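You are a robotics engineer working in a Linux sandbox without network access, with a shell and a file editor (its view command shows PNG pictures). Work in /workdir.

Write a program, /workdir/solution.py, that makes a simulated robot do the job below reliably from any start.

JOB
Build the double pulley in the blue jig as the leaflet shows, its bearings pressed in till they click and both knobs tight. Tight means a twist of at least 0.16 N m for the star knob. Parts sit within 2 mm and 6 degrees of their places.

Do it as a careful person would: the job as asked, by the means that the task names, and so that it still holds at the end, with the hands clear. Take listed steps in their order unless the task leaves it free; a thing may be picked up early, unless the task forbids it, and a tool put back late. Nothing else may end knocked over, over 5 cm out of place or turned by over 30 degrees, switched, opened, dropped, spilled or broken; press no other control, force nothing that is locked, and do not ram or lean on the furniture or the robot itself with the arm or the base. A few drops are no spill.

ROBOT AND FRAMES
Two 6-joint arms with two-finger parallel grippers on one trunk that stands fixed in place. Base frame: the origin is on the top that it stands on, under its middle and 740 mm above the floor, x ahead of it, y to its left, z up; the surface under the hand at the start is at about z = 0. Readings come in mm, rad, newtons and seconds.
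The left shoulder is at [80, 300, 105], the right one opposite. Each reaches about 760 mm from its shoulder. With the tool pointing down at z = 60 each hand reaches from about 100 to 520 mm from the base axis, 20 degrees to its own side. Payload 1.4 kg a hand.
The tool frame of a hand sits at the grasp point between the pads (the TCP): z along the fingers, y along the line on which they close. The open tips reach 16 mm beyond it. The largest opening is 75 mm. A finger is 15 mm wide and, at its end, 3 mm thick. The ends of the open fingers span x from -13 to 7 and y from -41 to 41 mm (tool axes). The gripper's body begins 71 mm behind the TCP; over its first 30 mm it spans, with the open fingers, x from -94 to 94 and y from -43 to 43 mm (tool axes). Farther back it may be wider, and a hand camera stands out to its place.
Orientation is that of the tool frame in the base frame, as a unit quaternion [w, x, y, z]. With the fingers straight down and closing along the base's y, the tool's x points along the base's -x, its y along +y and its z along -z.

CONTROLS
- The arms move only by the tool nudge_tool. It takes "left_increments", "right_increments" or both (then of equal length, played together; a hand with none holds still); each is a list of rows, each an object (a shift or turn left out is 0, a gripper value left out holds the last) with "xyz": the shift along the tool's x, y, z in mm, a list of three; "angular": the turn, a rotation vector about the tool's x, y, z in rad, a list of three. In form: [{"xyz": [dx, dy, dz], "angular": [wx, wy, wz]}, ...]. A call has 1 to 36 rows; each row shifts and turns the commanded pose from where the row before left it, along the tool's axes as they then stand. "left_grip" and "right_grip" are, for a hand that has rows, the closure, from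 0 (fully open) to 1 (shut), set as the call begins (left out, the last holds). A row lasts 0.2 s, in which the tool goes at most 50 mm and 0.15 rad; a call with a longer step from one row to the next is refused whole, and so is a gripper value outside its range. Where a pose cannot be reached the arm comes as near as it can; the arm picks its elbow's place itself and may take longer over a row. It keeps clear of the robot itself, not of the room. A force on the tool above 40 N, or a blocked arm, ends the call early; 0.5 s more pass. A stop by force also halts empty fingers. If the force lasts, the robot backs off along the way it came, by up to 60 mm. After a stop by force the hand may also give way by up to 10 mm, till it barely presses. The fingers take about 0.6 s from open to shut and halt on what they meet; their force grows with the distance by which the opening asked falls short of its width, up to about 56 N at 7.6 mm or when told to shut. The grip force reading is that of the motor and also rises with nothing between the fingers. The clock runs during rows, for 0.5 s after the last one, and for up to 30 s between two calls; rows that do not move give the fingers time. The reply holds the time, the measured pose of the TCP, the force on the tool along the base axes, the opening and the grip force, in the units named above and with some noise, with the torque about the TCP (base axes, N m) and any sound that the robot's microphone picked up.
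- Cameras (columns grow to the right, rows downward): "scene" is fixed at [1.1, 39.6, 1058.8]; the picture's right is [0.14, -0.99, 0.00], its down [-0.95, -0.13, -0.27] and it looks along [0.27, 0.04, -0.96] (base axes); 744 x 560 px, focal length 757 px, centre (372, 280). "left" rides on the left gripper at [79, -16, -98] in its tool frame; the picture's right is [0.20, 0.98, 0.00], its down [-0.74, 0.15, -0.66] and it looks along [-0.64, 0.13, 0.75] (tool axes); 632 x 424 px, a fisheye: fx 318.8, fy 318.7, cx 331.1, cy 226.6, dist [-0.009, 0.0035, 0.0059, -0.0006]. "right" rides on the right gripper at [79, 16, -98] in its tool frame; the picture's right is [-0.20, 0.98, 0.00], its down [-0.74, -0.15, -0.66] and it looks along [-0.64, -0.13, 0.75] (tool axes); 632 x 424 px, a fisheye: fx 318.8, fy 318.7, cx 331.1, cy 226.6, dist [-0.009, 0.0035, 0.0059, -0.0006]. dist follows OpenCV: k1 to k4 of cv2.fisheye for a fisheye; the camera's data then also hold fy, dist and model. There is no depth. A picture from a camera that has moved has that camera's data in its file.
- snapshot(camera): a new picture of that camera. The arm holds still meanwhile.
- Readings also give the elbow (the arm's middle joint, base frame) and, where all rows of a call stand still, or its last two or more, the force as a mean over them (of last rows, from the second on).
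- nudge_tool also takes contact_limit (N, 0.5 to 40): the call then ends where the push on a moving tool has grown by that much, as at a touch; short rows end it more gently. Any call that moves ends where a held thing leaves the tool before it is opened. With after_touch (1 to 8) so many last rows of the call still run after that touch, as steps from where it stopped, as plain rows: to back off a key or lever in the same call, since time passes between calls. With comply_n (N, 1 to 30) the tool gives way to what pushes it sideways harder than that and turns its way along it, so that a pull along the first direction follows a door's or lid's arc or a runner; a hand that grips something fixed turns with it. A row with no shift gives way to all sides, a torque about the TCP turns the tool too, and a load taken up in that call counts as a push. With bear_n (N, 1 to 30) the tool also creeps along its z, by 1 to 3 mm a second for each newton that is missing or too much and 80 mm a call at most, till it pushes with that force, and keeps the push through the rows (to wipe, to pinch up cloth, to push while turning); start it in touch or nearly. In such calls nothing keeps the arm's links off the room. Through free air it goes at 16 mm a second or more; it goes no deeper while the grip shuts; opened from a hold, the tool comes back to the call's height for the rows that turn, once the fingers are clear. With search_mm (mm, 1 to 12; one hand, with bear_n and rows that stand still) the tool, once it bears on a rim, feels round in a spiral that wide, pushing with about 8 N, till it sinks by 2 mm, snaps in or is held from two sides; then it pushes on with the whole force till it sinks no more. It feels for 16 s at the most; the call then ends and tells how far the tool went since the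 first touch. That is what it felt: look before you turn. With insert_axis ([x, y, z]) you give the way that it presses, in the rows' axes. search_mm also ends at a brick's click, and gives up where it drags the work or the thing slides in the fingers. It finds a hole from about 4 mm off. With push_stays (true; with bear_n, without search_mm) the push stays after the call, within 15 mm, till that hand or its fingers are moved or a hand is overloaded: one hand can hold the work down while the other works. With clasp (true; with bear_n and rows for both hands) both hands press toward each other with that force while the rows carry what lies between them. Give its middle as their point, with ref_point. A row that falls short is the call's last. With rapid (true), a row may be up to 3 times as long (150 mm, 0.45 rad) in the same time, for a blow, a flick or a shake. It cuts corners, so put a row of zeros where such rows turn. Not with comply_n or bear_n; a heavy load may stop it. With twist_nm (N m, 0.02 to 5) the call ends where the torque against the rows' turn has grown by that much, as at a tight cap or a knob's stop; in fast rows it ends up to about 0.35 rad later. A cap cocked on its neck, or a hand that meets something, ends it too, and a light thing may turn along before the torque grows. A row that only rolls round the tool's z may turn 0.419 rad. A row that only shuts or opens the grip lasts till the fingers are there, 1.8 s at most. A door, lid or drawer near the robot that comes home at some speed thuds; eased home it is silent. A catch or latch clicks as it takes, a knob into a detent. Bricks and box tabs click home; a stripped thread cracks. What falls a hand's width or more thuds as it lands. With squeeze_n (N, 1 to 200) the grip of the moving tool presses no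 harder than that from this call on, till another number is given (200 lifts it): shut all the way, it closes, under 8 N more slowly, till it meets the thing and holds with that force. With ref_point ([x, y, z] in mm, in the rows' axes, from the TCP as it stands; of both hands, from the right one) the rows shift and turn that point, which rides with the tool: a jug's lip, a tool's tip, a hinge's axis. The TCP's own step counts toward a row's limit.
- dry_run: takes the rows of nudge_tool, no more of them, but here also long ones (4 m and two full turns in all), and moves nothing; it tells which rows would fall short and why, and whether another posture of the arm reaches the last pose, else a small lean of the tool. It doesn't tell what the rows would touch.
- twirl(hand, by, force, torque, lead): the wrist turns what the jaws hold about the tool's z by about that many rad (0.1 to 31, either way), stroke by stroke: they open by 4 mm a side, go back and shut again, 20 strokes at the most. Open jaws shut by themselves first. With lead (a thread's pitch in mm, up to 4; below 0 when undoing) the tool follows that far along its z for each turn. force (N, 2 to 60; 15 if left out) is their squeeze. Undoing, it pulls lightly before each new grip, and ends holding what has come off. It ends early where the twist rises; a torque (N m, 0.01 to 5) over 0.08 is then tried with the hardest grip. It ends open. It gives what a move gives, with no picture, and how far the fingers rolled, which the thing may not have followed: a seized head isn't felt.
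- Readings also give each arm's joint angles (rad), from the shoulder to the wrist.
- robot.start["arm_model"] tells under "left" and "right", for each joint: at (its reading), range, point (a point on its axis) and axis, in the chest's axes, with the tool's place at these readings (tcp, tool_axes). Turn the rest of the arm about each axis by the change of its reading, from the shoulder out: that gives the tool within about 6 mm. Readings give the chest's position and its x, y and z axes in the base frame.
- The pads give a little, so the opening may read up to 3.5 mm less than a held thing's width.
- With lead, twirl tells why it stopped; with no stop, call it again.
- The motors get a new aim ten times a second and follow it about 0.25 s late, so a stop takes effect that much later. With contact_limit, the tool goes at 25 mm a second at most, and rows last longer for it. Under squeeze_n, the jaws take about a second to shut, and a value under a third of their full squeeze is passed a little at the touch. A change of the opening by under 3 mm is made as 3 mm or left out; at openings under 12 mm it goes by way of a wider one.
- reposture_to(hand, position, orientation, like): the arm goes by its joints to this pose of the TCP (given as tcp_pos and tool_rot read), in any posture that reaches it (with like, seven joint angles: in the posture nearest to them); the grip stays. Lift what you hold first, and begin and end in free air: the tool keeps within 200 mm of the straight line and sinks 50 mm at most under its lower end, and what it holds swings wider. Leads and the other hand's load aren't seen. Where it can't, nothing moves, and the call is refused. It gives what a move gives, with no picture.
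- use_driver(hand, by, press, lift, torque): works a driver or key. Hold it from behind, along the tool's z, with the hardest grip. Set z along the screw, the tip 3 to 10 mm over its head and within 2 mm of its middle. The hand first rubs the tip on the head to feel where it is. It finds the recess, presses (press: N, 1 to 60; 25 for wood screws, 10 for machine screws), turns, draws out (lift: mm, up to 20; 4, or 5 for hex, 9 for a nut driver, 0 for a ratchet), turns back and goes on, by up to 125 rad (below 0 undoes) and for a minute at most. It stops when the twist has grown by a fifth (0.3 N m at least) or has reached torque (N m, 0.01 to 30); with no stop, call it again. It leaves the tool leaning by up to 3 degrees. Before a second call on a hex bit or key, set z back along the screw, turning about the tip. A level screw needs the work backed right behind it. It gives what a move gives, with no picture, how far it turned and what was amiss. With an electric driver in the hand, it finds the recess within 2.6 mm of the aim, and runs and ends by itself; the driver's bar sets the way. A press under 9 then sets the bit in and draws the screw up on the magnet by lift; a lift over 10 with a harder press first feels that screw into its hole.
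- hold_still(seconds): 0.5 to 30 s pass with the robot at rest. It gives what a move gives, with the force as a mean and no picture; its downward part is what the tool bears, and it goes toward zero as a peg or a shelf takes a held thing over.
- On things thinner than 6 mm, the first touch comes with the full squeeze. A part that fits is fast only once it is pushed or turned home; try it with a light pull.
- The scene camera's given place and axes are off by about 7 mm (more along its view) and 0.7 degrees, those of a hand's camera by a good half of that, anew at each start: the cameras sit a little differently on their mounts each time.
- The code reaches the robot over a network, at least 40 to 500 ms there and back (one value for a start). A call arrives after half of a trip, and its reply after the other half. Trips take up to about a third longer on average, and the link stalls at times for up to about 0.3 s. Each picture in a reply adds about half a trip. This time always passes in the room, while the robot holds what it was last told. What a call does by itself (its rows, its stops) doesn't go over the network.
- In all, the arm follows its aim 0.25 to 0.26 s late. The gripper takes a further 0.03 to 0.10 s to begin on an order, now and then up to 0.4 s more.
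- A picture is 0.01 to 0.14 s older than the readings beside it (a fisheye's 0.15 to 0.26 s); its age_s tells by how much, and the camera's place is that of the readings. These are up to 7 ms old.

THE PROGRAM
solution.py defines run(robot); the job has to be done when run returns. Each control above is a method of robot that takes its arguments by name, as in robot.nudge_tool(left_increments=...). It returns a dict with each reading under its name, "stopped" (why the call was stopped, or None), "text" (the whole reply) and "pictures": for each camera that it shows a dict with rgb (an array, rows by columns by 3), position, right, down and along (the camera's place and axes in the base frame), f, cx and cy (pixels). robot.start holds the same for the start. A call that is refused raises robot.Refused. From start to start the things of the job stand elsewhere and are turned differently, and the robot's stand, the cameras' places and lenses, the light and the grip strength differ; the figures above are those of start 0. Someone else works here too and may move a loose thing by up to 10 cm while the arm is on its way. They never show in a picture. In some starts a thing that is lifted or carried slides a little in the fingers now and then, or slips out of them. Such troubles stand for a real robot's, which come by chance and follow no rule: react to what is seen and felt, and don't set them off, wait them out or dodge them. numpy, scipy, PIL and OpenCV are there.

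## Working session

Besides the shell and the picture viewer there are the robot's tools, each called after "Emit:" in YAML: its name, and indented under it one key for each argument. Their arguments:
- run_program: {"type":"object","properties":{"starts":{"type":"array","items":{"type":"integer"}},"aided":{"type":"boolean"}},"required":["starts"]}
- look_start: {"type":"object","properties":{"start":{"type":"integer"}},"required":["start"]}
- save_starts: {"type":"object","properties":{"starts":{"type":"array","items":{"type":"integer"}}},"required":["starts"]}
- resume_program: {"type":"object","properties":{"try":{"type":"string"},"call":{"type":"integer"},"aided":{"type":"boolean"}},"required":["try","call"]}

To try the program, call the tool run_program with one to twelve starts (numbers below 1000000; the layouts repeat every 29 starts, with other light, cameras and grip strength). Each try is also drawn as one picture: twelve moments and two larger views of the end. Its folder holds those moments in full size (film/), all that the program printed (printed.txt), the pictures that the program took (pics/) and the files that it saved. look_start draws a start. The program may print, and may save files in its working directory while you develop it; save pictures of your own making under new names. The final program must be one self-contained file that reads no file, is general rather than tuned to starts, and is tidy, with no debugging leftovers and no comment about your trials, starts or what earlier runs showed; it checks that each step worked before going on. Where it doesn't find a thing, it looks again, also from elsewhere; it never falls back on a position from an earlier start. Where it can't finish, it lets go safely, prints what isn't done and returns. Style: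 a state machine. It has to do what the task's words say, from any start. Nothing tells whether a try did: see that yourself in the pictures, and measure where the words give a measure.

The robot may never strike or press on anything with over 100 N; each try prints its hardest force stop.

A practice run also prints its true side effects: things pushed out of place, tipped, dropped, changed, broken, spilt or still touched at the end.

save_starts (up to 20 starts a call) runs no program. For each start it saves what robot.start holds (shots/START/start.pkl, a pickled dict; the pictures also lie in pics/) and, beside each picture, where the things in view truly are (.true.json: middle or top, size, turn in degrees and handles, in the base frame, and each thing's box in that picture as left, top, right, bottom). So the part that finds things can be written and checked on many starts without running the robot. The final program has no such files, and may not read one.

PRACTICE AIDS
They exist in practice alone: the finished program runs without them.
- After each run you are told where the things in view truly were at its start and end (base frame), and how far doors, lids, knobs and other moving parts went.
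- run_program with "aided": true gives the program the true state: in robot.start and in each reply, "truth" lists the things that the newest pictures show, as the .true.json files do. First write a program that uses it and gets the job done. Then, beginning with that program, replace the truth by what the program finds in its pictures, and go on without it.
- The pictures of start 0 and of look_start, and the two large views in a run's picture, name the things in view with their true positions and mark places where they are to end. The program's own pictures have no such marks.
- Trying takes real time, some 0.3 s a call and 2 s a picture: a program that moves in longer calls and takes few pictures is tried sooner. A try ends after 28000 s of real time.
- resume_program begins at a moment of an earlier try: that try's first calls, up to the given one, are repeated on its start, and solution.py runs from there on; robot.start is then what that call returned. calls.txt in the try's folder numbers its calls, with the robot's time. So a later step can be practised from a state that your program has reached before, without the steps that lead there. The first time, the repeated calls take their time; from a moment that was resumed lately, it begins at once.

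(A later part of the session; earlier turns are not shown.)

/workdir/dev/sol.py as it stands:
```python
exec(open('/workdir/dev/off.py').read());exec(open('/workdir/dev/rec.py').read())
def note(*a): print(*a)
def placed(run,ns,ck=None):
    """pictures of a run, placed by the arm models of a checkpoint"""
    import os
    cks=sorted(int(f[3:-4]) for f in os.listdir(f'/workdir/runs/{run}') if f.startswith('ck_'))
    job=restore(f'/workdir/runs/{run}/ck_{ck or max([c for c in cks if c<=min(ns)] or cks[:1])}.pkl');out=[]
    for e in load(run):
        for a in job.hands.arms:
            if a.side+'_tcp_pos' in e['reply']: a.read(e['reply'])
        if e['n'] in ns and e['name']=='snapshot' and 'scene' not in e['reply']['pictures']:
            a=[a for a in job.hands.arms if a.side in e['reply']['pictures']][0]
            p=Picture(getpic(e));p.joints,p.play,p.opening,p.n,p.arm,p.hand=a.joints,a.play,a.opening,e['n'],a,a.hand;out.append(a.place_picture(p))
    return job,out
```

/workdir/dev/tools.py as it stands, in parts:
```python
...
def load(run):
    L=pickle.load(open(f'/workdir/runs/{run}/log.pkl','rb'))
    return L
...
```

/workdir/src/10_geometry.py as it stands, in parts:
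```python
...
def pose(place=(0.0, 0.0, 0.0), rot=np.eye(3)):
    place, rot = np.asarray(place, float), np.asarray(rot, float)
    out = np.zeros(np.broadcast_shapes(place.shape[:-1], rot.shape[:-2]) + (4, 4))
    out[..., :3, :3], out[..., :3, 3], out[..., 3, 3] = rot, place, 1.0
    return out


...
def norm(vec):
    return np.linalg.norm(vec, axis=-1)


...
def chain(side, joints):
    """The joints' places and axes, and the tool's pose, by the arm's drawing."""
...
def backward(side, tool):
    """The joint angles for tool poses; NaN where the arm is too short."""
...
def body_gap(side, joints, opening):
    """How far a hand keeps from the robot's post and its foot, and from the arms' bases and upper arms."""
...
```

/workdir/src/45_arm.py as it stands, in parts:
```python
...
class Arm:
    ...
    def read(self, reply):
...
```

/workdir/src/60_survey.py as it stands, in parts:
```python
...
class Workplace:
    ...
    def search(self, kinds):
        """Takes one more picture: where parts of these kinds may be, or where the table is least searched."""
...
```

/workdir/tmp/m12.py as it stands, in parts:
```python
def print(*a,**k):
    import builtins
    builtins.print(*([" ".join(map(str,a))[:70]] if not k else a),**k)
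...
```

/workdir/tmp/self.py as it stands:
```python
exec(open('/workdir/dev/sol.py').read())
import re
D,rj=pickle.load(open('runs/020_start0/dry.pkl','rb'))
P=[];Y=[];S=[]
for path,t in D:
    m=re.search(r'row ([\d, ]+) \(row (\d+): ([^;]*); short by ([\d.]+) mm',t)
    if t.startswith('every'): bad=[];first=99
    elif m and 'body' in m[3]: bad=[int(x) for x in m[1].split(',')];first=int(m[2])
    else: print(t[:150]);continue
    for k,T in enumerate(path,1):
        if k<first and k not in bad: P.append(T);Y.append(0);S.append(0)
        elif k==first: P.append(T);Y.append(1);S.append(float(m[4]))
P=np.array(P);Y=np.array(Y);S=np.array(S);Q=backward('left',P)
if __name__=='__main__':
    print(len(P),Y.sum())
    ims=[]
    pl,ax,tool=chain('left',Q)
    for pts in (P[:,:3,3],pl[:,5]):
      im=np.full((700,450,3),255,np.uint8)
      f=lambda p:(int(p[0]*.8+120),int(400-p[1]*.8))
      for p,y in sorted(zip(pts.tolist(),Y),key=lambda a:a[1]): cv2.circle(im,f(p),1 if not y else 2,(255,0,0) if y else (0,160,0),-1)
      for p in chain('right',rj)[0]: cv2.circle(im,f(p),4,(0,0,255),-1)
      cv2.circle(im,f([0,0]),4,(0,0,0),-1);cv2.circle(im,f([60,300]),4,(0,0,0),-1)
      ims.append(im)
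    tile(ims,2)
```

```bash
cd /workdir; cat src/50_room.py
```

```text
# ----------------------------------------------------------------------------
# The room: what lies where, and how near a hand would come to it.
# ----------------------------------------------------------------------------

LEAFLET_HALF, LEAFLET_SLOPE, LEAFLET_LENGTH = 210.0, np.radians(60), 297.0


def hand_points(opening):
    """Points on the lower side of the fingers, the gripper, its camera and the wrist."""
    profile = ((-94, -101), (-94, -71), (-70, -71), (-45, -71), (-15, -71), (20, -71), (60, -78), (94, -84), (94, -110))
    body = [(x, y, z) for x, z in profile for y in (-43, -21, 0, 21, 43)] + [(0, -70, -90), (0, 70, -90)]
    wrist = np.vstack([ring(*size) for size in ((46, -120, 13), (50, -140, 13), (55, -160, 9), (100, -240, 12))]) - [44, 0, 0]
    return np.vstack([finger_points(opening), body, wrist])


class Thing:
    """A part that lies loose, or seems to."""

    def __init__(self, kind, where):
        self.kind, self.pose = kind, where
        self.belief = self.quality = 0.0
        self.relays = 0

    @property
    def middle(self):
        return apply(self.pose, self.kind.core()).mean(0)[:2]


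class Room:
    """A map of the table in the base frame, built up from the hands' pictures."""

    CELL, LOW, HIGH = 4.0, np.array([-160.0, -800.0]), np.array([880.0, 800.0])
    SCATTER = 170.0
    MARGINS = ((-8, 8.0), (-4, 4.0), (2, 6.0), (7, 1.0), (14, 0.3), (24, 0.1), (8, 1.5))

    def __init__(self, overview):
        self.cells = Plan.grid(self.LOW, self.HIGH, self.CELL)
        self.overview = Plan(overview, self.LOW, self.HIGH, self.CELL).layer('table wood', 0, 0) > 0.6
        self.forget_ground()
        self.jig = self.leaflet = None
        self.things = []
        self.built = []
        self.wanted = dict.fromkeys(KINDS, 2)
        self.fallen = {}
        self.shoulders = {side: shoulder(side)[:2] for side in SIDES}

    def forget_ground(self):
        self.flat, self.bare, self.wood, self.white, self.seen, self.searched = np.zeros((6,) + self.cells.shape[:2], np.float32)

    def add_ground(self, picture):
        plan, eye = Plan(picture, self.LOW, self.HIGH, self.CELL), picture.pose[:3, 3]
        near = norm(self.cells - eye[:2]) < 2.2 * eye[2]
        seen = near * plan.level(0)[1]
        self.seen += seen
        self.bare += seen * plan.layer('table', 0, 0)
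        self.wood += seen * plan.layer('wood', 0, 0)
        self.white += seen * plan.layer('white', 3, 0)
        self.flat = np.maximum(self.flat, near * plan.layer(GROUND, 0, 0))
        return plan

    def find_leaflet(self, plan):
        """Places the leaflet where white begins behind bare table, beyond the jig."""
        bare, white = ((layer + 0.1) / (self.seen + 0.3) for layer in (self.bare, self.white))
        local = apply(inverse(self.jig), np.dstack([self.cells, 0 * self.seen]))
        behind, best = (np.abs(local[..., 0] - 200) < 100) & (np.abs(local[..., 1]) < 120), (0.0, None)
        for yaw in yaw_of(self.jig) + np.radians(np.arange(-15, 16, 1.5)):
            def strip(layer, near, far, inner, outer):
                def shape(x, y):
                    ahead, aside = x * np.cos(yaw) + y * np.sin(yaw), np.abs(y * np.cos(yaw) - x * np.sin(yaw))
                    return (ahead > near) & (ahead < far) & (aside >= inner) & (aside < outer)
                return plan.mean(layer, outer + 20, shape)
            score = (strip(white, 2, 16, 0, LEAFLET_HALF) * strip(bare, -16, -2, 0, LEAFLET_HALF) * behind
                     * (1 - 0.3 * strip(white, 2, 16, LEAFLET_HALF + 5, LEAFLET_HALF + 40)))
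            if score.max() > best[0]:
                best = score.max(), flat_pose(*self.cells[np.unravel_index(score.argmax(), score.shape)], yaw)
        self.leaflet = best[1]

    def on_leaflet(self, place, margin=0.0):
        local = apply(inverse(self.leaflet), place)
        return (local[..., 0] > -margin) & (np.abs(local[..., 1]) < LEAFLET_HALF + margin)

    def in_jig(self, place, margin=0.0):
        return (np.abs(apply(inverse(self.jig), place)[..., :2]) < JIG_HALF + margin).all(-1)

    def sightings(self, picture, middle, reach):
        """The wanted parts that a picture shows; round where one has fallen, it may lie in any posture."""
        found = [entry for entry in find_parts(picture, self.wanted, middle, reach) if not self.in_jig(entry[2].pose[:3, 3])]
        for part, (place, scatter) in self.fallen.items():
            found = [entry for entry in found if entry[0] is not part or np.abs(entry[2].pose[:2, 3] - place[:2]).max() > scatter]
            found += [(kind, score, fit) for kind, score, fit in find_parts(picture, POSTURES[part], place, scatter)
                      if not self.is_look_alike(kind, fit.pose, picture.pose[:3, 3])]
        return found

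    def is_look_alike(self, kind, where, eye):
        """Whether what seems to be a fallen part is something that has been there before."""
        core = apply(where, kind.core())
        loose = [thing for part in self.wanted for thing in self.surest(part)
                 if part is not kind.part or (thing.kind is BOLT and kind.tilt)]
        if any(in_line(eye, core, apply(thing.pose, thing.kind.core()), thing.kind.core_radius) for thing in self.built + loose
               if thing.kind.part is not PLATE or kind.part is PLATE):
            return True
        return kind.tilt != 0 and (self.flat[norm(self.cells - core.mean(0)[:2]) < 8] - 0.6).sum() <= 0

    def add_parts(self, picture, middle=None, reach=280):
        """Notes the loose parts that a picture shows."""
        eye = picture.pose[:3, 3]
        middle = picture.on_level(picture.centre * [1, 0.5], 0) if middle is None else middle
        for kind, score, fit in self.sightings(picture, middle, reach):
            place, distance = fit.pose[:3, 3], norm(fit.local[:3, 3])
            if distance > 400 or self.on_leaflet(place, 0 if kind in KINDS else 8):
                continue
            new = Thing(kind, fit.pose)
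            thing = next((old for old in self.things if old.kind.part is kind.part and norm(old.middle - new.middle) < 15), new)
            if thing is new:
                self.things.append(thing)
            quality = fit.merit * min(1.0, score / 0.6) * min(1.0, 260 / distance) ** 2
            thing.belief += quality if kind in KINDS else 2 * quality
            if kind not in KINDS: note('fallen', kind.name, kind.tilt, place, fit.pose[2, 2], fit.share, fit.merit, quality, truths(kind.name, near=place))
            if quality > thing.quality:
                thing.kind, thing.quality = kind, quality
                thing.pose = flat_pose(*place[:2], yaw_of(fit.pose), kind.rests_at) if kind in KINDS else fit.pose
        inside = cv2.erode(picture.open_view(), np.ones((31, 31)), borderValue=0)
        pixels = picture.project(np.dstack([self.cells, 10 + 0 * self.seen]))
        self.searched += picture.sample(inside, pixels) * (norm(self.cells - eye[:2]) < min(250, 1.15 * eye[2]))

    def lift(self, thing):
        """A loose part has been taken up."""
        self.things.remove(thing)
        self.flat[norm(self.cells - thing.pose[:2, 3]) < thing.kind.radius + 6] = 1

    def lay(self, thing, spot):
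        """A part has been laid on the bare table."""
        if thing.kind.rests_at:
            self.fallen.setdefault(thing.kind, (spot[:3, 3], self.SCATTER))
            thing.kind = POSTURES[thing.kind][0]
        thing.pose, thing.quality, thing.belief, thing.relays = spot, 0.3, 3.0, thing.relays + 1
        self.things.append(thing)

    def build(self, kind, where):
        """A part has been put in its seat."""
        self.built.append(Thing(kind, where))
        self.things = [thing for thing in self.things if thing.kind.part is not kind or norm(thing.middle - where[:2, 3]) > 15]
        self.wanted[kind] -= 1
        if not self.wanted[kind]:
            del self.wanted[kind]
            self.fallen.pop(kind, None)
            self.things = [thing for thing in self.things if thing.kind.part is not kind]

    def unbuild(self, kind, place):
        """A part has left its seat."""
        self.built = [thing for thing in self.built if thing.kind is not kind or norm(thing.pose[:3, 3] - place) > 1]
        self.wanted[kind] = self.wanted.get(kind, 0) + 1

    def hints(self, overview, kinds):
        """The places at which the fixed camera seems to show parts of these kinds that are not known yet."""
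        plan = Plan(overview, self.LOW, self.HIGH, 2.0)
        postures = [posture for kind in kinds for posture in (POSTURES[kind] if kind in self.fallen else (kind,))]
        return [guess[:2, 3] for kind in postures for _, guess in kind.guesses(plan, 6)
                if all(norm(thing.pose[:2, 3] - guess[:2, 3]) > 25 for thing in self.things if thing.belief > 0.45)]

    def drop_ghosts(self, picture):
        """Forgets the loose parts in whose places a picture shows bare table."""
        table, view = Colours(picture.rgb(0.8))['table'].astype(np.float32), picture.open_view()
        for thing in [thing for thing in self.things if not thing.kind.tilt]:
            pixels = picture.project(apply(thing.pose, thing.kind.part.underside() * 0.7 + min(thing.kind.height, 6) * UP))
            if (norm(thing.pose[:3, 3] - picture.pose[:3, 3]) < 330 and picture.sample(view, pixels).min() > 0.9
                    and picture.sample(table, pixels).mean() > 0.6):
                note('ghost', thing.kind.name, thing.pose[:2, 3])
                self.things.remove(thing)

    def unsearch(self, place):
        """Counts the table as less searched, the more so the nearer to a place."""
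        self.searched = np.minimum(self.searched, 3 * ramp(norm(self.cells - place[:2]), 50, 300) - 2)

    def loose(self, kind):
        """The parts of a kind that are believed in, the surest first."""
        sure = [thing for thing in self.things if thing.kind.part is kind and thing.belief > 0.45 and not any(
            other.belief > thing.belief and norm(other.middle - thing.middle) < 18 for other in self.things)]
        return sorted(sure, key=lambda thing: -thing.belief)

    def surest(self, kind):
        return self.loose(kind)[:self.wanted[kind]]

    def bare_cells(self):
        return (self.bare > 0.6 * self.seen) & (self.seen > 0.5)

    def table_top(self):
        """The cells between those where the table or a wooden bench has been seen; walls may stand beyond them."""
        tops = self.overview | ((self.bare + self.wood > 0.6 * self.seen) & (self.seen > 0.5))
        bare = cv2.morphologyEx(tops.astype(np.uint8), cv2.MORPH_OPEN, np.ones((9, 9)))
        bare[norm(self.cells - [200, 0]) < 200] = 1
        rim = cv2.convexHull(cv2.findNonZero(bare))
        return cv2.fillConvexPoly(0 * bare, cv2.convexHull(np.vstack([rim, rim * [1, 0]]).astype(np.int32)), 1) > 0

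    def widened(self, layer, margin):
        size = 2 * round(abs(margin) / self.CELL) + 1
        return (cv2.dilate if margin > 0 else cv2.erode)(layer, cv2.getStructuringElement(cv2.MORPH_ELLIPSE, (size, size)))

    def heights(self, without=None, open_axles=()):
        """Maps of how high things stand, widened by each of the margins; the last is of unknown clutter."""
        points = np.dstack([self.cells, 0 * self.seen])
        known, heights = np.zeros((2,) + self.seen.shape, np.float32)

        def stand(where, height):
            heights[where] = np.maximum(heights[where], height[where] if np.ndim(height) else height)

        axles = apply(self.jig, AXLES[list(open_axles)]) if open_axles else np.zeros((0, 3))
        built = [thing for thing in self.built if np.all(norm(axles[:, :2] - thing.pose[:2, 3]) > 45)]
        for thing in built + [thing for kind in self.wanted for thing in self.loose(kind)]:
            local = apply(inverse(thing.pose), points)
            gap = norm(local[..., :2]) - thing.kind.radius
            if thing.kind.part is PLATE:
                gap = (np.abs(local[..., :2]) - [68, 28]).max(-1)
            known[gap < 14] = 1
            if thing is not without:
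                stand(gap < 0, thing.pose[2, 3] + thing.kind.height)
        strange = (self.flat < 0.5) & (self.seen > 0.5) & (known == 0)
        if self.jig is not None:
            strange &= ~self.in_jig(points, 10)
            stand(self.in_jig(points), JIG_TOP - 2)
            for collar in () if open_axles else apply(self.jig, AXLES):
                stand(norm(points - collar) < 16, COLLAR_TOP)
        if self.leaflet is not None:
            ahead = apply(inverse(self.leaflet), points)[..., 0]
            strange &= ~self.on_leaflet(points, 16)
            stand(self.on_leaflet(points, 6), np.minimum((ahead + 6) * np.tan(LEAFLET_SLOPE), LEAFLET_LENGTH))
        stand(self.widened(np.uint8(self.table_top()), -12) == 0, 900)
        post = np.mean(list(self.shoulders.values()), 0) - [60, 0]
        strange &= norm(self.cells - post) > 60
        stand(norm(self.cells - post) < 42, 70)
        stand(norm(self.cells - post) < 22, 900)
        for place in self.shoulders.values():
            strange &= (np.abs(self.cells - place) > [52, 118]).any(-1)
            stand(norm(self.cells - place) < 40, 130)
        clutter = np.float32(82) * cv2.morphologyEx(strange.astype(np.uint8), cv2.MORPH_OPEN, np.ones((7, 7)))
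        layers = [heights] * (len(self.MARGINS) - 1) + [clutter]
        return np.array([self.widened(layer, margin) for layer, (margin, _) in zip(layers, self.MARGINS)])

    def covered(self, place):
        """Whether a loose part may hide a place."""
        return any(norm(thing.middle - place[:2]) < thing.kind.radius + 10 for kind in self.wanted for thing in self.surest(kind))

    def overhang(self, thing):
        """For a loose part: over 6 if something stands over it that it would take along when lifted."""
        return self.crowding(self.heights(thing), shifted(thing.pose, (15 - thing.pose[2, 3]) * UP), thing.kind.underside())

    def crowding(self, heights, hands, points):
        """For poses of a hand with points on it: 0 if they are well clear, over 6 if they would touch."""
        points = apply(hands, points)
        index = np.clip(np.round((points[..., :2] - self.LOW) / self.CELL), 0, np.array(self.seen.shape) - 1).astype(int)
        under = heights[:, index[..., 0], index[..., 1]]
        return sum(cost * ((layer > 0) & (points[..., 2] < layer + margin / 2)).any(-1)
                   for layer, (margin, cost) in zip(under, self.MARGINS))
```

```bash
cd /workdir; wc -l runs/040_start321/calls.txt; awk '{printf "%s:%s%s ", $1,$2,substr($4,1,1)}' runs/040_start321/calls.txt | cut -d' ' -f380-470; ls runs/040_start321/pics | tail -130 | grep png | tr '\n' ' '; cat tmp/self2.py
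```

```text
564 runs/040_start321/calls.txt
380:516.0n 381:517.2n 382:518.4n 383:519.6n 384:520.7n 385:521.7n 386:522.8n 387:524.4n 388:524.6s 389:526.5n 390:527.9n 391:528.2s 392:529.2n 393:530.4n 394:531.5n 395:532.5n 396:533.4n 397:534.4n 398:535.3n 399:536.5n 400:537.8n 401:542.5n 402:549.8n 403:550.0s 404:552.1n 405:552.5s 406:553.5n 407:554.7n 408:555.8n 409:557.0n 410:558.2n 411:559.3n 412:560.3n 413:561.4n 414:563.2n 415:566.9n 416:567.2s 417:567.6s 418:574.7n 419:575.0s 420:580.8n 421:581.1s 422:583.9n 423:584.1s 424:585.9n 425:586.8n 426:587.9n 427:589.5n 428:591.8n 429:592.0s 430:592.4s 431:598.3n 432:598.6s 433:603.3n 434:603.5s 435:605.5n 436:606.5n 437:607.7n 438:609.4n 439:616.6n 440:616.9s 441:617.4s 442:623.1n 443:623.3s 444:627.8n 445:628.1s 446:630.0n 447:631.0n 448:632.1n 449:634.0n 450:641.5n 451:641.8s 452:642.3s 453:648.6n 454:648.8s 455:653.7n 456:658.2n 457:658.5s 458:659.0s 459:664.5n 460:664.7s 461:665.3s 462:671.6n 463:671.8s 464:672.4s 465:676.5n 466:676.8s 467:683.2n 468:688.5n 469:688.8s 470:689.3s
323_left.png 339_left.png 342_left.png 357_left.png 359_left.png 365_left.png 369_left.png 384_left.png 387_left.png 403_left.png 405_left.png 411_left.png 415_left.png 430_left.png 433_left.png 446_right.png 448_right.png 459_right.png 460_scene.png 462_right.png 464_right.png 466_right.png 472_right.png 473_scene.png 475_right.png 477_right.png 483_right.png 484_scene.png 486_right.png 488_right.png 494_right.png 495_scene.png 497_right.png 500_left.png 501_scene.png 503_left.png 504_scene.png 506_left.png 507_scene.png 509_left.png 512_right.png 513_scene.png 515_right.png 517_right.png 524_left.png 525_scene.png 529_scene.png 533_scene.png 537_scene.png 541_scene.png 545_scene.png 549_scene.png 553_scene.png 557_scene.png 561_scene.png 565_scene.png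 569_scene.png 573_scene.png 577_scene.png 581_scene.png 585_scene.png 589_scene.png 593_scene.png 597_scene.png 601_scene.png s=open('/workdir/tmp/self.py').read().replace("m and 'body' in m[3]","m and 'meet' in m[3]").replace("if __name__=='__main__'","if 0");exec(s)
from scipy.optimize import minimize
keep=(Y==1)|(np.random.default_rng(0).random(len(Y))<.5)
P,Y,S,Q=P[keep],Y[keep],S[keep],Q[keep];ok=np.isfinite(Q).all(1);P,Y,S,Q=P[ok],Y[ok],S[ok],Q[ok]
pl,ax,tool=chain('left',Q);opl,_,otool=chain('right',rj)
def seg(p,a,b):
    a,b=a[...,None,:],b[...,None,:];t=np.clip(((p-a)*(b-a)).sum(-1)/((b-a)**2).sum(-1),0,1);return norm(p-a-t[...,None]*(b-a))
H=np.array([(0,0,0),(-25,0,-35),(65,0,-86),(-65,0,-86),(0,45,-86),(0,-45,-86),(85,-16,-110),(0,0,-110)],float)
pts=np.concatenate([apply(tool,H),pl[:,[5,3]],(pl[:,[3]]*.6+.4*pl[:,[2]])],1)
def gaps(x):
    r=x[:11];g=[seg(pts,np.array([x[11],0,0]),np.array([x[11],0,900.]))-x[12],seg(pts,pl[:,0]*[1,1,0],pl[:,0])-x[13],
      seg(pts,pl[:,1],pl[:,2])-x[14]+np.r_[np.zeros(10),200],seg(pts,opl[0]*[1,1,0],opl[0])-x[13],seg(pts,opl[1],opl[2])-x[14],seg(pts,opl[2],opl[3])-x[15],seg(pts,opl[3],otool[:3,3])-x[16]]
    return np.stack(g,1)-r
x0=np.array([30,30,30,30,30,30,30,35,35,35,30,0,30,40,35,35,45.])
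def loss(x):
    g=gaps(x).reshape(len(Y),-1);g=-2*np.log(np.exp(-np.clip(g,-100,200)/2).sum(1))
    return np.logaddexp(0,np.where(Y,g,-g)/3).sum()+((x-x0)**2).sum()/200
x=minimize(loss,x0,method='L-BFGS-B',options=dict(maxiter=60)).x;print(x.round(0))
G=gaps(x).reshape(len(Y),-1);g=G.min(1)
for th in(-10,-5,0,5,10,15,25): print(th,'missed',((g>th)&(Y==1)).sum(),'false',((g<th)&(Y==0)).sum())
import collections
print(collections.Counter(divmod(int(i),11) for i in G.argmin(1)[Y==1]).most_common())
i=np.flatnonzero((g>12)&(Y==1));rng=np.random.default_rng(1)
for k in rng.choice(i,24,replace=False): print(P[k,:3,3].round(0),pl[k,5].round(0),pl[k,3].round(0),Q[k].round(2),S[k],g[k].round(0))
```

View /workdir/runs/040_start321/film.png

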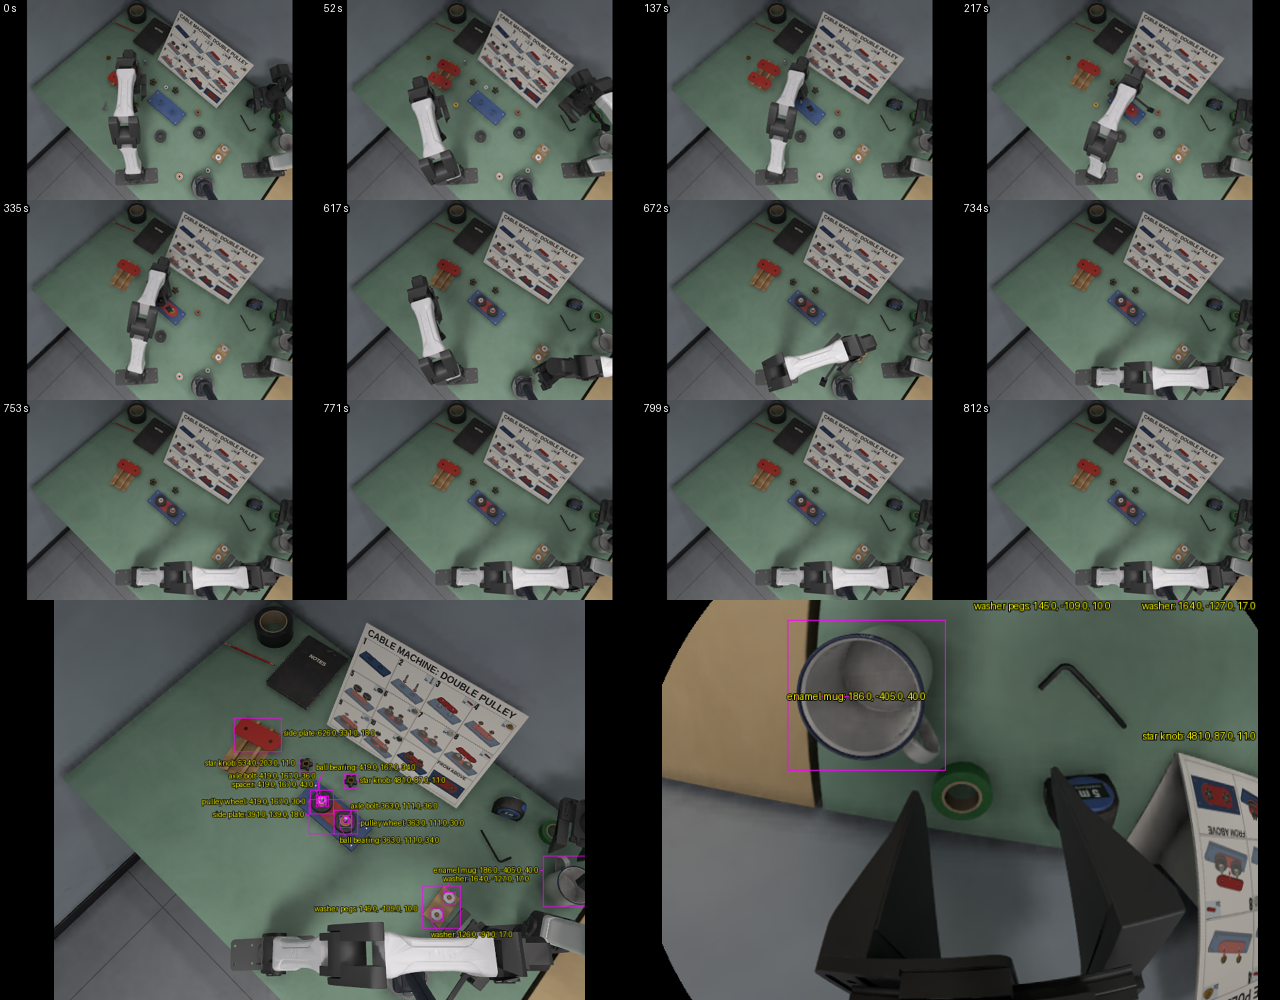

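```bash
cd /workdir; cat tmp/self.py; cat dev/off.py; python3 - <<'EOF'
import pickle
out,rj,n1=pickle.load(open('/workdir/runs/022_start0/dry.pkl','rb'))
print(len(out));
for k in (3,100,101,102,300): print(out[k][1][:700]);print()
EOF
```

```text
exec(open('/workdir/dev/sol.py').read())
import re
D,rj=pickle.load(open('runs/020_start0/dry.pkl','rb'))
P=[];Y=[];S=[]
for path,t in D:
    m=re.search(r'row ([\d, ]+) \(row (\d+): ([^;]*); short by ([\d.]+) mm',t)
    if t.startswith('every'): bad=[];first=99
    elif m and 'body' in m[3]: bad=[int(x) for x in m[1].split(',')];first=int(m[2])
    else: print(t[:150]);continue
    for k,T in enumerate(path,1):
        if k<first and k not in bad: P.append(T);Y.append(0);S.append(0)
        elif k==first: P.append(T);Y.append(1);S.append(float(m[4]))
P=np.array(P);Y=np.array(Y);S=np.array(S);Q=backward('left',P)
if __name__=='__main__':
    print(len(P),Y.sum())
    ims=[]
    pl,ax,tool=chain('left',Q)
    for pts in (P[:,:3,3],pl[:,5]):
      im=np.full((700,450,3),255,np.uint8)
      f=lambda p:(int(p[0]*.8+120),int(400-p[1]*.8))
      for p,y in sorted(zip(pts.tolist(),Y),key=lambda a:a[1]): cv2.circle(im,f(p),1 if not y else 2,(255,0,0) if y else (0,160,0),-1)
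      for p in chain('right',rj)[0]: cv2.circle(im,f(p),4,(0,0,255),-1)
      cv2.circle(im,f([0,0]),4,(0,0,0),-1);cv2.circle(im,f([60,300]),4,(0,0,0),-1)
      ims.append(im)
    tile(ims,2)
exec(open('/workdir/dev/tools.py').read())
exec(src())
def note(*a): pass
def tag(**k): pass
def readpose(r,side):
    w,x,y,z=r[side+'_tool_rot'];return pose(r[side+'_tcp_pos'],Rotation.from_quat([x,y,z,w]).as_matrix())
def views(run):
    L=load(run);st=L[0]['reply'];out=[];last=st;prev=st
    mount={s:inverse(readpose(st,s))@Picture(getpic(L[0],s)).pose for s in SIDES}
    for e in L[1:]:
        if e['name']!='snapshot': last=e['reply'];continue
        s=e['kw']['camera']
        if s=='scene': continue
        p=Picture(getpic(e));p.side=s;p.tags=e['tags'];p.n=e['n'];p.rep=last;p.read=p.pose.copy();p.mount=mount[s];p.truth=e['reply'].get('truth')
        p.joints=backward(s,p.pose@inverse(mount[s]));out.append(p)
    return out,st
def drawfit(p,f,s=1,box=None):
    o=cv2.resize(np.clip(p.rgb()*150,0,255).astype(np.uint8),None,fx=s,fy=s,interpolation=cv2.INTER_CUBIC)
    px=p.project_local(apply(f.local,f.outline.points))
    for u,g in zip(px,f.good): cv2.circle(o,tuple(int(a) for a in ((u+.5)*s-.5)*16),16,(255,255,0) if g else (255,0,255),-1,cv2.LINE_AA,4)
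    if box:
        c=px.mean(0);h=int(max(np.ptp(px,axis=0))/2+box)*s;c=(c*s).astype(int);o=cv2.copyMakeBorder(o,h,h,h,h,0)
        c=np.clip(c,0,[o.shape[1]-2*h,o.shape[0]-2*h]);o=o[c[1]:c[1]+2*h,c[0]:c[0]+2*h]
    return o
def hands(V):
    M={}
    for s in SIDES:
        P=[p for p in V if p.side==s]
        F=[fit_fingers(p,p.mount,75) for p in P[:5]]
        M[s]=pose(-np.median([f.x for f in F if f.share>.5],0))@P[0].mount
        for p in P: p.opening=p.rep[s+'_gripper_width'];hide_fingers(p,M[s],p.opening);p.hand=M[s]
    return M
RUNS=('005_start4','005_start10','005_start13','005_start20')
def calibrated(run,only=None):
    V,st=views(run);M=hands(V);jig=None;models={}
    for s in SIDES:
        m=models[s]=ArmModel(s,M[s]);prev=None;play=np.zeros(2)
        P=[p for p in V if p.side==s]
        for p in P:
            if prev is not None:
                d=(p.joints-prev)[[0,5]];play=np.clip(play+d/.002,-1,1)
            prev=p.joints;p.play=play.copy();p.fit=None
            if p.tags['what'] in('survey','jig'):
                p.fit=f=find_jig(p)
                if f:
                    if jig is None: jig=flat_pose(*f.pose[:2,3],yaw_of(f.pose))
                    m.learn(p,apply(jig,JIG_CORNERS),apply(f.local,JIG_CORNERS))
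        for p in P: p.pose=m.hand(p.joints,p.play)@m.mount
    return V,st,jig,models
def cached(run):
    import os
    f=f'/workdir/tmp/cal_{run}.pkl'
    if not os.path.exists(f): pickle.dump(calibrated(run),open(f,'wb'))
    return pickle.load(open(f,'rb'))
def shapefit(items,make,g0,free,spread=None,reach=3,gap=2,rounds=3):
    """items: (picture, local); make(g,eye)->Outline; free: per-item 6-vector prior spreads (0 = fixed)"""
    g=np.array(g0,float);X=np.zeros((len(items),6));idx=np.nonzero(free)[0];fr=np.array(free,float)[idx];n=len(g)
    eyes=[inverse(l)[:3,3] for p,l in items]
    for it in range(rounds):
        E=[find_edges(p,p.rgb(),p.open_view(),make(g,e),l@small_pose(x),reach,gap) for (p,l),e,x in zip(items,eyes,X)]
        def one(k,g,x):
            (p,l),(e,nn,ok,_)=items[k],E[k];xx=np.zeros(6);xx[idx]=x
            return np.r_[((p.project_local(apply(l@small_pose(xx),make(g,eyes[k]).points))-e)*nn).sum(1)[ok],.3*x/fr]
        for _ in range(3):
            H=np.zeros((n,n));b=np.zeros(n);S=[];R=[]
            for k in range(len(items)):
                x=X[k,idx];r=one(k,g,x);w=1/(1+(r/.5)**2);R.append(r)
                A=np.stack([(one(k,g+d,x)-r)/1e-4 for d in np.eye(n)*1e-4],1)
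                if len(idx):
                    B=np.stack([(one(k,g,x+d)-r)/1e-4 for d in np.eye(len(idx))*1e-4],1);Q=np.linalg.inv(B.T@(B*w[:,None]));C=A.T@(B*w[:,None])
                    H-=C@Q@C.T;b-=C@Q@B.T@(w*r);S.append((Q,C,B.T@(w*r)))
                H+=A.T@(A*w[:,None]);b+=A.T@(w*r)
            pr=(.3/np.array(spread if spread is not None else [5]*n))**2
            d=-np.linalg.solve(H+np.diag(pr),b+pr*(g-g0));g=g+d
            for k,(Q,C,c) in enumerate(S): X[k,idx]-=Q@(c+C.T@d)
    R=np.concatenate(R)
    return g,np.sqrt(np.diag(np.linalg.inv(H+np.diag(pr))))*.3,X,(len(R),np.median(np.abs(R)).round(2))
NAMES={k.name:k for k in KINDS}
def truth_of(V,st):
    T={}
    for t in list(st.get('truth') or [])+[t for p in V for t in (p.truth or [])]:
        if t['name'] in NAMES: T[(t['name'],round(t['centre'][0]/8),round(t['centre'][1]/8))]=t
    out=[]
    for t in T.values():
        if not any(o['name']==t['name'] and norm(np.subtract(o['centre'],t['centre']))<10 for o in out): out.append(t)
    return out
def align(pairs):
    A,B=np.array(pairs).transpose(1,0,2)
    f=lambda x:(A@spin(2,x[2])[:2,:2].T+x[:2]-B).ravel()
    x=least_squares(f,[0,0,0],4);x=least_squares(f,x,8,3.);return flat_pose(x[0],x[1],x[2])
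3146
left hand would fall short: row 9, 10, 11, 12, 13, 14, 15, 16, 17, 18, 19, 20, 21 (row 9: the arm would meet the robot's body; short by 16.0 mm and 0.035 rad; no clear posture reaches the last pose from here)

left hand would fall short: row 9, 10, 11, 12, 13, 14, 15, 16, 17, 18, 19, 20, 21, 22, 23, 24, 25, 26, 27, 28, 29, 30, 31, 32, 33, 34, 35 (row 9: the arm would meet the robot's body; short by 34.0 mm and 0.105 rad; no clear posture reaches the last pose from here; it does with the tool turned by [-0.105, -0.244, 0.0] rad about the base axes)

every row is in reach

every row is in reach

left hand would fall short: row 9, 10, 11, 12, 13, 14, 15, 16, 17, 18, 19, 20, 21, 22, 23, 24, 25, 26, 27, 28, 29, 30, 31, 32, 33, 34, 35 (row 9: the arm would meet the robot's body; short by 3.0 mm and 0.0 rad; no clear posture reaches the last pose from here)
```

```bash
cd /workdir; cat > tmp/self5.py <<'EOF'
exec(open('/workdir/dev/sol.py').read())
import re,collections
def data():
    P=[];Y=[];S=[];W=[];K=[];RJ=[]
    for f in ('runs/020_start0/dry.pkl','runs/022_start0/dry.pkl'):
        D,rj=pickle.load(open(f,'rb'))[:2]
        for path,t in D:
            m=re.search(r'row ([\d, ]+) \(row (\d+): ([^;]*); short by ([\d.]+) mm and ([\d.]+)',t)
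            if t.startswith('every'): bad=[];first=99
            elif m and 'meet' in m[3]: bad=[int(x) for x in m[1].split(',')];first=int(m[2])
            else: continue
            for k,T in enumerate(path,1):
                if k<first and k not in bad: P.append(T);Y.append(0);S.append(0);W.append('');K.append(k);RJ.append(rj)
                elif k==first: P.append(T);Y.append(1);S.append(float(m[4])+150*float(m[5]));W.append(m[3]);K.append(k);RJ.append(rj)
    P=np.array(P);Q=backward('left',P);ok=np.isfinite(Q).all(1)
    return [np.array(a)[ok] for a in (P,Y,S,Q,W,K,RJ)]
P,Y,S,Q,W,K,RJ=data()
if __name__=='__main__':
    print(len(Y),Y.sum(),collections.Counter(W))
    g=body_gap('left',Q,75.)
    B=np.array(['body' in w for w in W])
    for th in(-10,-5,0,3,6,10,15,25,40): print(th,'missed',((g>th)&B).sum(),'false',((g<th)&(Y==0)).sum())
    pl,_,tool=chain('left',Q)
    def segd(a,b):
        a,b=a[:,:2]+[5,0],b[:,:2]+[5,0];t=np.clip((-a*(b-a)).sum(-1)/((b-a)**2).sum(-1),0,1);return norm(a+t[:,None]*(b-a)),t
    d,t=segd(pl[:,2],pl[:,3]);d4=norm(pl[:,4,:2]+[5,0])
    for k in np.flatnonzero((g>8)&B)[:45]: print(P[k,:3,3].round(0),pl[k,4].round(0),Q[k].round(2),'short',S[k].round(0),'gap',g[k].round(0),'fore',d[k].round(0),t[k].round(1),'w',d4[k].round(0))
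    for lo in range(40,110,5): 
        s=(d>lo)&(d<=lo+5)&(g>6);s4=(d4>lo)&(d4<=lo+5)&(g>0);print(lo,(s&B).sum(),(s&(Y==0)).sum(),'|',(s4&B).sum(),(s4&(Y==0)).sum())
    q=np.array([-1.759,-0.14,2.168,1.112,1.967,-1.489]);T=pose([120.1,58.3,101.7],Rotation.from_quat([.979,-.052,.195,.027]).as_matrix());q=backward('left',T);print(q,chain('left',q)[0].round(0),body_gap('left',q,9.))
EOF
python3 tmp/self5.py
```

```text
94563 3453 Counter({np.str_(''): 91110, np.str_("the arm would meet the robot's body"): 3341, np.str_('the arm would meet the other arm'): 112})
-10 missed 2103 false 1090
-5 missed 1343 false 2011
0 missed 423 false 4187
3 missed 181 false 6154
6 missed 82 false 8423
10 missed 40 false 11658
15 missed 18 false 15787
25 missed 8 false 24230
40 missed 1 false 35635
[-45.  82. 160.] [-88.  87. 326.] [-2.18 -0.04  0.16 -0.12 -0.   -1.06] short 174.0 gap 22.0 fore 120.0 1.0 w 120.0
[-35.  91. 160.] [-77.  79. 326.] [-2.12 -0.04  0.16 -0.12 -0.   -0.73] short 131.0 gap 9.0 fore 107.0 1.0 w 107.0
[-72. 111. 160.] [-59.  69. 326.] [-2.05 -0.04  0.16 -0.12 -0.    0.77] short 120.0 gap 14.0 fore 88.0 1.0 w 88.0
[-102.  125.  160.] [-86.  85. 326.] [-2.16 -0.04  0.16 -0.12 -0.    0.98] short 158.0 gap 37.0 fore 117.0 1.0 w 117.0
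[-82. 104. 160.] [-57.  68. 326.] [-2.04 -0.04  0.16 -0.12 -0.    1.07] short 112.0 gap 13.0 fore 85.0 1.0 w 85.0
[-59.  97. 160.] [-103.   97.  326.] [-2.25 -0.04  0.16 -0.12 -0.   -0.89] short 191.0 gap 37.0 fore 138.0 1.0 w 138.0
[120.  69.  40.] [ 77.  76. 206.] [-1.5  -0.12  0.71 -0.59  0.   -1.8 ] short 9.0 gap 11.0 fore 112.0 1.0 w 112.0
[-93.  90. 160.] [-55.  67. 326.] [-2.03 -0.04  0.16 -0.12 -0.    1.47] short 131.0 gap 11.0 fore 84.0 1.0 w 83.0
[-100.   97.  160.] [-64.  72. 326.] [-2.07 -0.04  0.16 -0.12 -0.    1.45] short 144.0 gap 21.0 fore 93.0 1.0 w 93.0
[-36.  68. 160.] [-78.  80. 326.] [-2.13 -0.04  0.16 -0.12 -0.   -1.28] short 181.0 gap 19.0 fore 108.0 1.0 w 108.0
[ 73. -70. 131.] [ 57. -76. 302.] [-1.58  0.39 -0.26 -0.19 -0.15 -1.21] short 68.0 gap 9.0 fore 63.0 0.7 w 98.0
[-64. 104. 160.] [-108.  102.  326.] [-2.27 -0.04  0.16 -0.12 -0.   -0.8 ] short 198.0 gap 43.0 fore 145.0 1.0 w 145.0
[ 61. -51. 100.] [ 52. -94. 266.] [-1.59  0.48 -0.25 -0.23  0.   -0.19] short 30.0 gap 8.0 fore 59.0 0.6 w 110.0
[ 42.  66. 114.] [ 86.  70. 281.] [-1.46 -0.16  0.44 -0.28 -0.    1.55] short 57.0 gap 16.0 fore 115.0 1.0 w 115.0
[ 97. 129.  65.] [ -7. 109. 201.] [-1.91 -0.14  0.76 -0.41  0.35 -1.  ] short 67.0 gap 9.0 fore 95.0 1.0 w 109.0
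[ 47. 125.  96.] [-20. 101. 253.] [-1.95 -0.18  0.57 -0.28  0.12 -0.84] short 70.0 gap 12.0 fore 95.0 1.0 w 102.0
[ 49. 119.  92.] [  5. 126. 258.] [-1.88 -0.35  0.67 -0.32 -0.   -1.43] short 96.0 gap 34.0 fore 127.0 1.0 w 127.0
[112.  58.  15.] [108.  48. 187.] [-1.38 -0.01  0.7  -0.86 -0.1  -0.53] short 7.0 gap 9.0 fore 126.0 1.0 w 123.0
[ 81. 100. 120.] [ -5. 108. 269.] [-1.9  -0.24  0.56 -0.25  0.26 -1.32] short 29.0 gap 23.0 fore 103.0 1.0 w 108.0
[115.  54.  15.] [111.  44. 187.] [-1.37  0.    0.68 -0.86 -0.11 -0.55] short 5.0 gap 9.0 fore 127.0 1.0 w 125.0
[115.  56. 100.] [ -5. 107. 212.] [-1.89 -0.23  0.78 -0.6   0.6  -1.67] short 5.0 gap 14.0 fore 111.0 1.0 w 107.0
[83. 69. 58.] [ 98.  69. 229.] [-1.41 -0.12  0.62 -0.52  0.16  1.43] short 52.0 gap 12.0 fore 125.0 1.0 w 124.0
[126. -89.  70.] [ 23. -69. 206.] [-1.67  0.41  0.1  -0.55  0.4  -1.67] short 4.0 gap 10.0 fore 34.0 0.7 w 74.0
[107. 120. 103.] [  7.  87. 239.] [-1.81 -0.11  0.58 -0.25  0.34 -0.96] short 24.0 gap 14.0 fore 72.0 1.0 w 88.0
[ 59. 141.  97.] [ 14.  80. 252.] [-1.78 -0.12  0.53 -0.23  0.08 -0.42] short 6.0 gap 25.0 fore 69.0 1.0 w 82.0
[173. 117.  15.] [ 54.  62. 127.] [-1.59  0.19  0.77 -0.67  0.53 -1.04] short 4.0 gap 28.0 fore 72.0 1.0 w 86.0
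[140. -27.  15.] [150. -28. 187.] [-1.3   0.31  0.32 -0.71  0.18  1.13] short 6.0 gap 9.0 fore 142.0 0.7 w 158.0
[137. -25.  35.] [ 95. -39. 201.] [-1.47  0.31  0.25 -0.57 -0.   -1.36] short 4.0 gap 12.0 fore 96.0 0.8 w 107.0
[71. 81. 82.] [-30. 112. 218.] [-2.02 -0.18  0.72 -0.47  0.4  -1.4 ] short 6.0 gap 9.0 fore 110.0 1.0 w 114.0
[122. 106. 100.] [ 20.  83. 236.] [-1.75 -0.12  0.6  -0.31  0.37 -1.13] short 3.0 gap 16.0 fore 75.0 1.0 w 87.0
[127. -10.  15.] [118. -14. 187.] [-1.39  0.25  0.4  -0.7  -0.19 -1.33] short 4.0 gap 9.0 fore 118.0 0.9 w 124.0
[106.  75.  15.] [ 96.  75. 187.] [-1.41 -0.07  0.75 -0.65 -0.2  -1.75] short 5.0 gap 9.0 fore 125.0 1.0 w 126.0
[ 41. 126.  97.] [-25. 100. 253.] [-1.98 -0.17  0.56 -0.28  0.12 -0.79] short 76.0 gap 13.0 fore 96.0 1.0 w 103.0
[  41. -118.   85.] [ -89. -124.  198.] [-1.91  0.84 -0.55 -0.04  0.55 -1.11] short 45.0 gap 24.0 fore 38.0 0.4 w 150.0
[ 90. 188. 100.] [ 30.  73. 212.] [-1.7   0.06  0.57 -0.05  0.19 -0.29] short 6.0 gap 12.0 fore 45.0 1.0 w 81.0
[27. 95. 86.] [-29. 107. 248.] [-2.   -0.17  0.59 -0.27  0.58  1.83] short 7.0 gap 9.0 fore 102.0 1.0 w 110.0
[129. -13.  15.] [120. -18. 187.] [-1.38  0.25  0.39 -0.72 -0.18 -1.17] short 5.0 gap 9.0 fore 120.0 0.8 w 127.0
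[ 77. 157. 115.] [-13. 123. 258.] [-1.96 -0.24  0.6  -0.14  0.24 -0.79] short 65.0 gap 36.0 fore 108.0 1.0 w 123.0
[129.  43.  35.] [ 85.  46. 201.] [-1.47  0.    0.62 -0.62 -0.   -1.75] short 3.0 gap 11.0 fore 102.0 1.0 w 102.0
[132.  50.  35.] [ 91.  65. 201.] [-1.44 -0.07  0.68 -0.62 -0.   -2.05] short 8.0 gap 14.0 fore 116.0 1.0 w 116.0
[102.  98.  35.] [ 94.  55. 201.] [-1.43 -0.02  0.64 -0.62 -0.   -0.32] short 4.0 gap 12.0 fore 113.0 1.0 w 113.0
[136. -77.  70.] [ 31. -73. 206.] [-1.65  0.44  0.06 -0.48  0.4  -1.52] short 4.0 gap 11.0 fore 42.0 0.7 w 82.0
[173.  81.  15.] [ 45.  62. 127.] [-1.64  0.15  0.81 -0.81  0.58 -1.31] short 6.0 gap 18.0 fore 71.0 1.0 w 79.0
[107.  87.  35.] [ 64.  82. 201.] [-1.55 -0.14  0.75 -0.61 -0.   -1.48] short 8.0 gap 9.0 fore 107.0 1.0 w 107.0
[131.  12.  21.] [124.   5. 192.] [-1.36  0.16  0.48 -0.75 -0.17 -1.  ] short 4.0 gap 15.0 fore 127.0 0.9 w 129.0
40 4 81 | 0 0
45 0 106 | 0 0
50 2 120 | 0 0
55 3 169 | 1 23
60 2 201 | 6 40
65 3 257 | 2 68
70 5 285 | 5 94
75 4 351 | 10 133
80 2 423 | 9 192
85 5 488 | 17 259
90 2 574 | 16 344
95 5 715 | 15 447
100 6 788 | 14 522
105 5 965 | 16 647
[-1.76 -0.14  0.6  -0.46  0.4  -1.49] [[ 60. 300. 105.]
 [ 56. 280. 105.]
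 [ 63. 316. 366.]
 [ 17.  75. 312.]
 [ 17.  74. 238.]
 [ 17.  74. 238.]] 16.10281925945074
```

```bash
cd /workdir; cat > tmp/self6.py <<'EOF'
exec(open('/workdir/tmp/self5.py').read().replace("__name__=='__main__'","0"))
from scipy.optimize import minimize
B=np.array(['body' in w for w in W]);g=body_gap('left',Q,75.)
pl,ax,tool=chain('left',Q)
def post(p): return norm(p[...,:2]+[5,0])-22
sel=((B&(S<14))|(Y==0))&(post(pl[:,4])<110)|((B&(S<14))|(Y==0))&(post((pl[:,2]+pl[:,3])/2)<110)
pl,ax,tool,g,y,Qs=pl[sel],ax[sel],tool[sel],g[sel],B[sel],Q[sel]
print(len(y),y.sum())
# for candidate ball centres: the smallest distance among passes, and how many unexplained failures lie inside it
un=y&(g>4)
print('unexplained',un.sum())
res=[]
z4=np.cross(ax[:,4],ax[:,3])
for a in range(-40,90,10):
  for b in range(-40,50,10):
    for c in (-30,0,30,60,74,100):
        d=post(pl[:,4]+a*ax[:,4]+b*ax[:,3]+c*z4);r=np.sort(d[~y])[2]
        res.append(((un&(d<r+5)).sum(),a,b,c,round(r)))
print(sorted(res)[::-1][:25])
for a,c in ((0,0),(20,0),(30,0),(40,0),(50,0),(0,74),(20,74),(-20,0),(-30,0)):
    d=post(pl[:,4]+a*ax[:,4]+c*z4);print(a,c,np.sort(d[~y])[:5].round(0),np.sort(d[un])[:14].round(0))
for t in (.3,.5,.7,.85,1):
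    d=post(pl[:,2]*(1-t)+t*pl[:,3]);print(t,np.sort(d[~y])[:5].round(0),np.sort(d[un])[:8].round(0))
EOF
python3 tmp/self6.py
```

```text
15587 967
unexplained 75
[(np.int64(4), 70, -10, 60, -18), (np.int64(4), 60, 40, 0, 17), (np.int64(4), 60, 40, -30, 17), (np.int64(3), 80, 0, 74, -14), (np.int64(3), 80, 0, 60, -15), (np.int64(3), 80, 0, 30, -17), (np.int64(3), 80, -10, 30, -18), (np.int64(3), 70, 40, 0, 7), (np.int64(3), 70, 10, 100, -7), (np.int64(3), 70, 10, 74, -7), (np.int64(3), 70, 0, 100, -14), (np.int64(3), 70, 0, 74, -14), (np.int64(3), 70, 0, 60, -14), (np.int64(3), 70, 0, 30, -13), (np.int64(3), 70, 0, 0, -13), (np.int64(3), 70, -10, 100, -18), (np.int64(3), 70, -10, 74, -19), (np.int64(3), 60, 40, 60, 14), (np.int64(3), 60, 40, 30, 15), (np.int64(3), 60, 30, 74, 11), (np.int64(3), 60, 30, 60, 12), (np.int64(3), 60, 0, 100, -14), (np.int64(3), 60, 0, 74, -14), (np.int64(3), 40, -20, 74, -16), (np.int64(3), 30, -10, 100, -10)]
0 0 [-1. -1.  0.  1.  4.] [39. 41. 41. 49. 51. 52. 53. 57. 59. 59. 60. 60. 60. 62.]
20 0 [-1. -1. -0.  2.  2.] [22. 24. 30. 31. 39. 41. 42. 43. 44. 45. 45. 47. 51. 53.]
30 0 [-6. -5. -5. -4. -3.] [13. 17. 22. 28. 31. 35. 35. 35. 35. 36. 41. 42. 43. 46.]
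40 0 [-15. -12. -12. -11. -11.] [ 4. 10. 12. 21. 25. 26. 28. 28. 30. 33. 34. 39. 39. 39.]
50 0 [-19. -17. -15. -14. -14.] [-4.  3.  4. 11. 16. 16. 21. 23. 26. 29. 29. 33. 34. 38.]
0 74 [-1.  0.  2.  2.  3.] [20. 20. 23. 35. 38. 39. 45. 47. 49. 50. 50. 53. 54. 55.]
20 74 [-6. -6. -5. -3. -3.] [ 2.  6. 10. 19. 26. 27. 28. 33. 35. 36. 39. 40. 43. 53.]
-20 0 [-7. -4. -0. -0.  0.] [35. 44. 44. 52. 59. 60. 63. 64. 65. 67. 67. 70. 70. 71.]
-30 0 [-6. -5. -3. -3. -3.] [28. 35. 36. 56. 60. 64. 65. 66. 68. 69. 70. 70. 71. 71.]
0.3 [-1.  3.  4.  6.  6.] [44. 54. 65. 68. 68. 70. 74. 74.]
0.5 [-19. -18. -17. -16. -15.] [30. 34. 41. 42. 43. 46. 47. 48.]
0.7 [-11. -11. -10.  -9.  -9.] [ 8. 14. 20. 33. 39. 51. 53. 53.]
0.85 [-9. -9. -8. -6. -5.] [21. 25. 33. 49. 51. 52. 54. 54.]
1 [-1.  0.  2.  2.  3.] [20. 20. 23. 35. 38. 39. 45. 47.]
```

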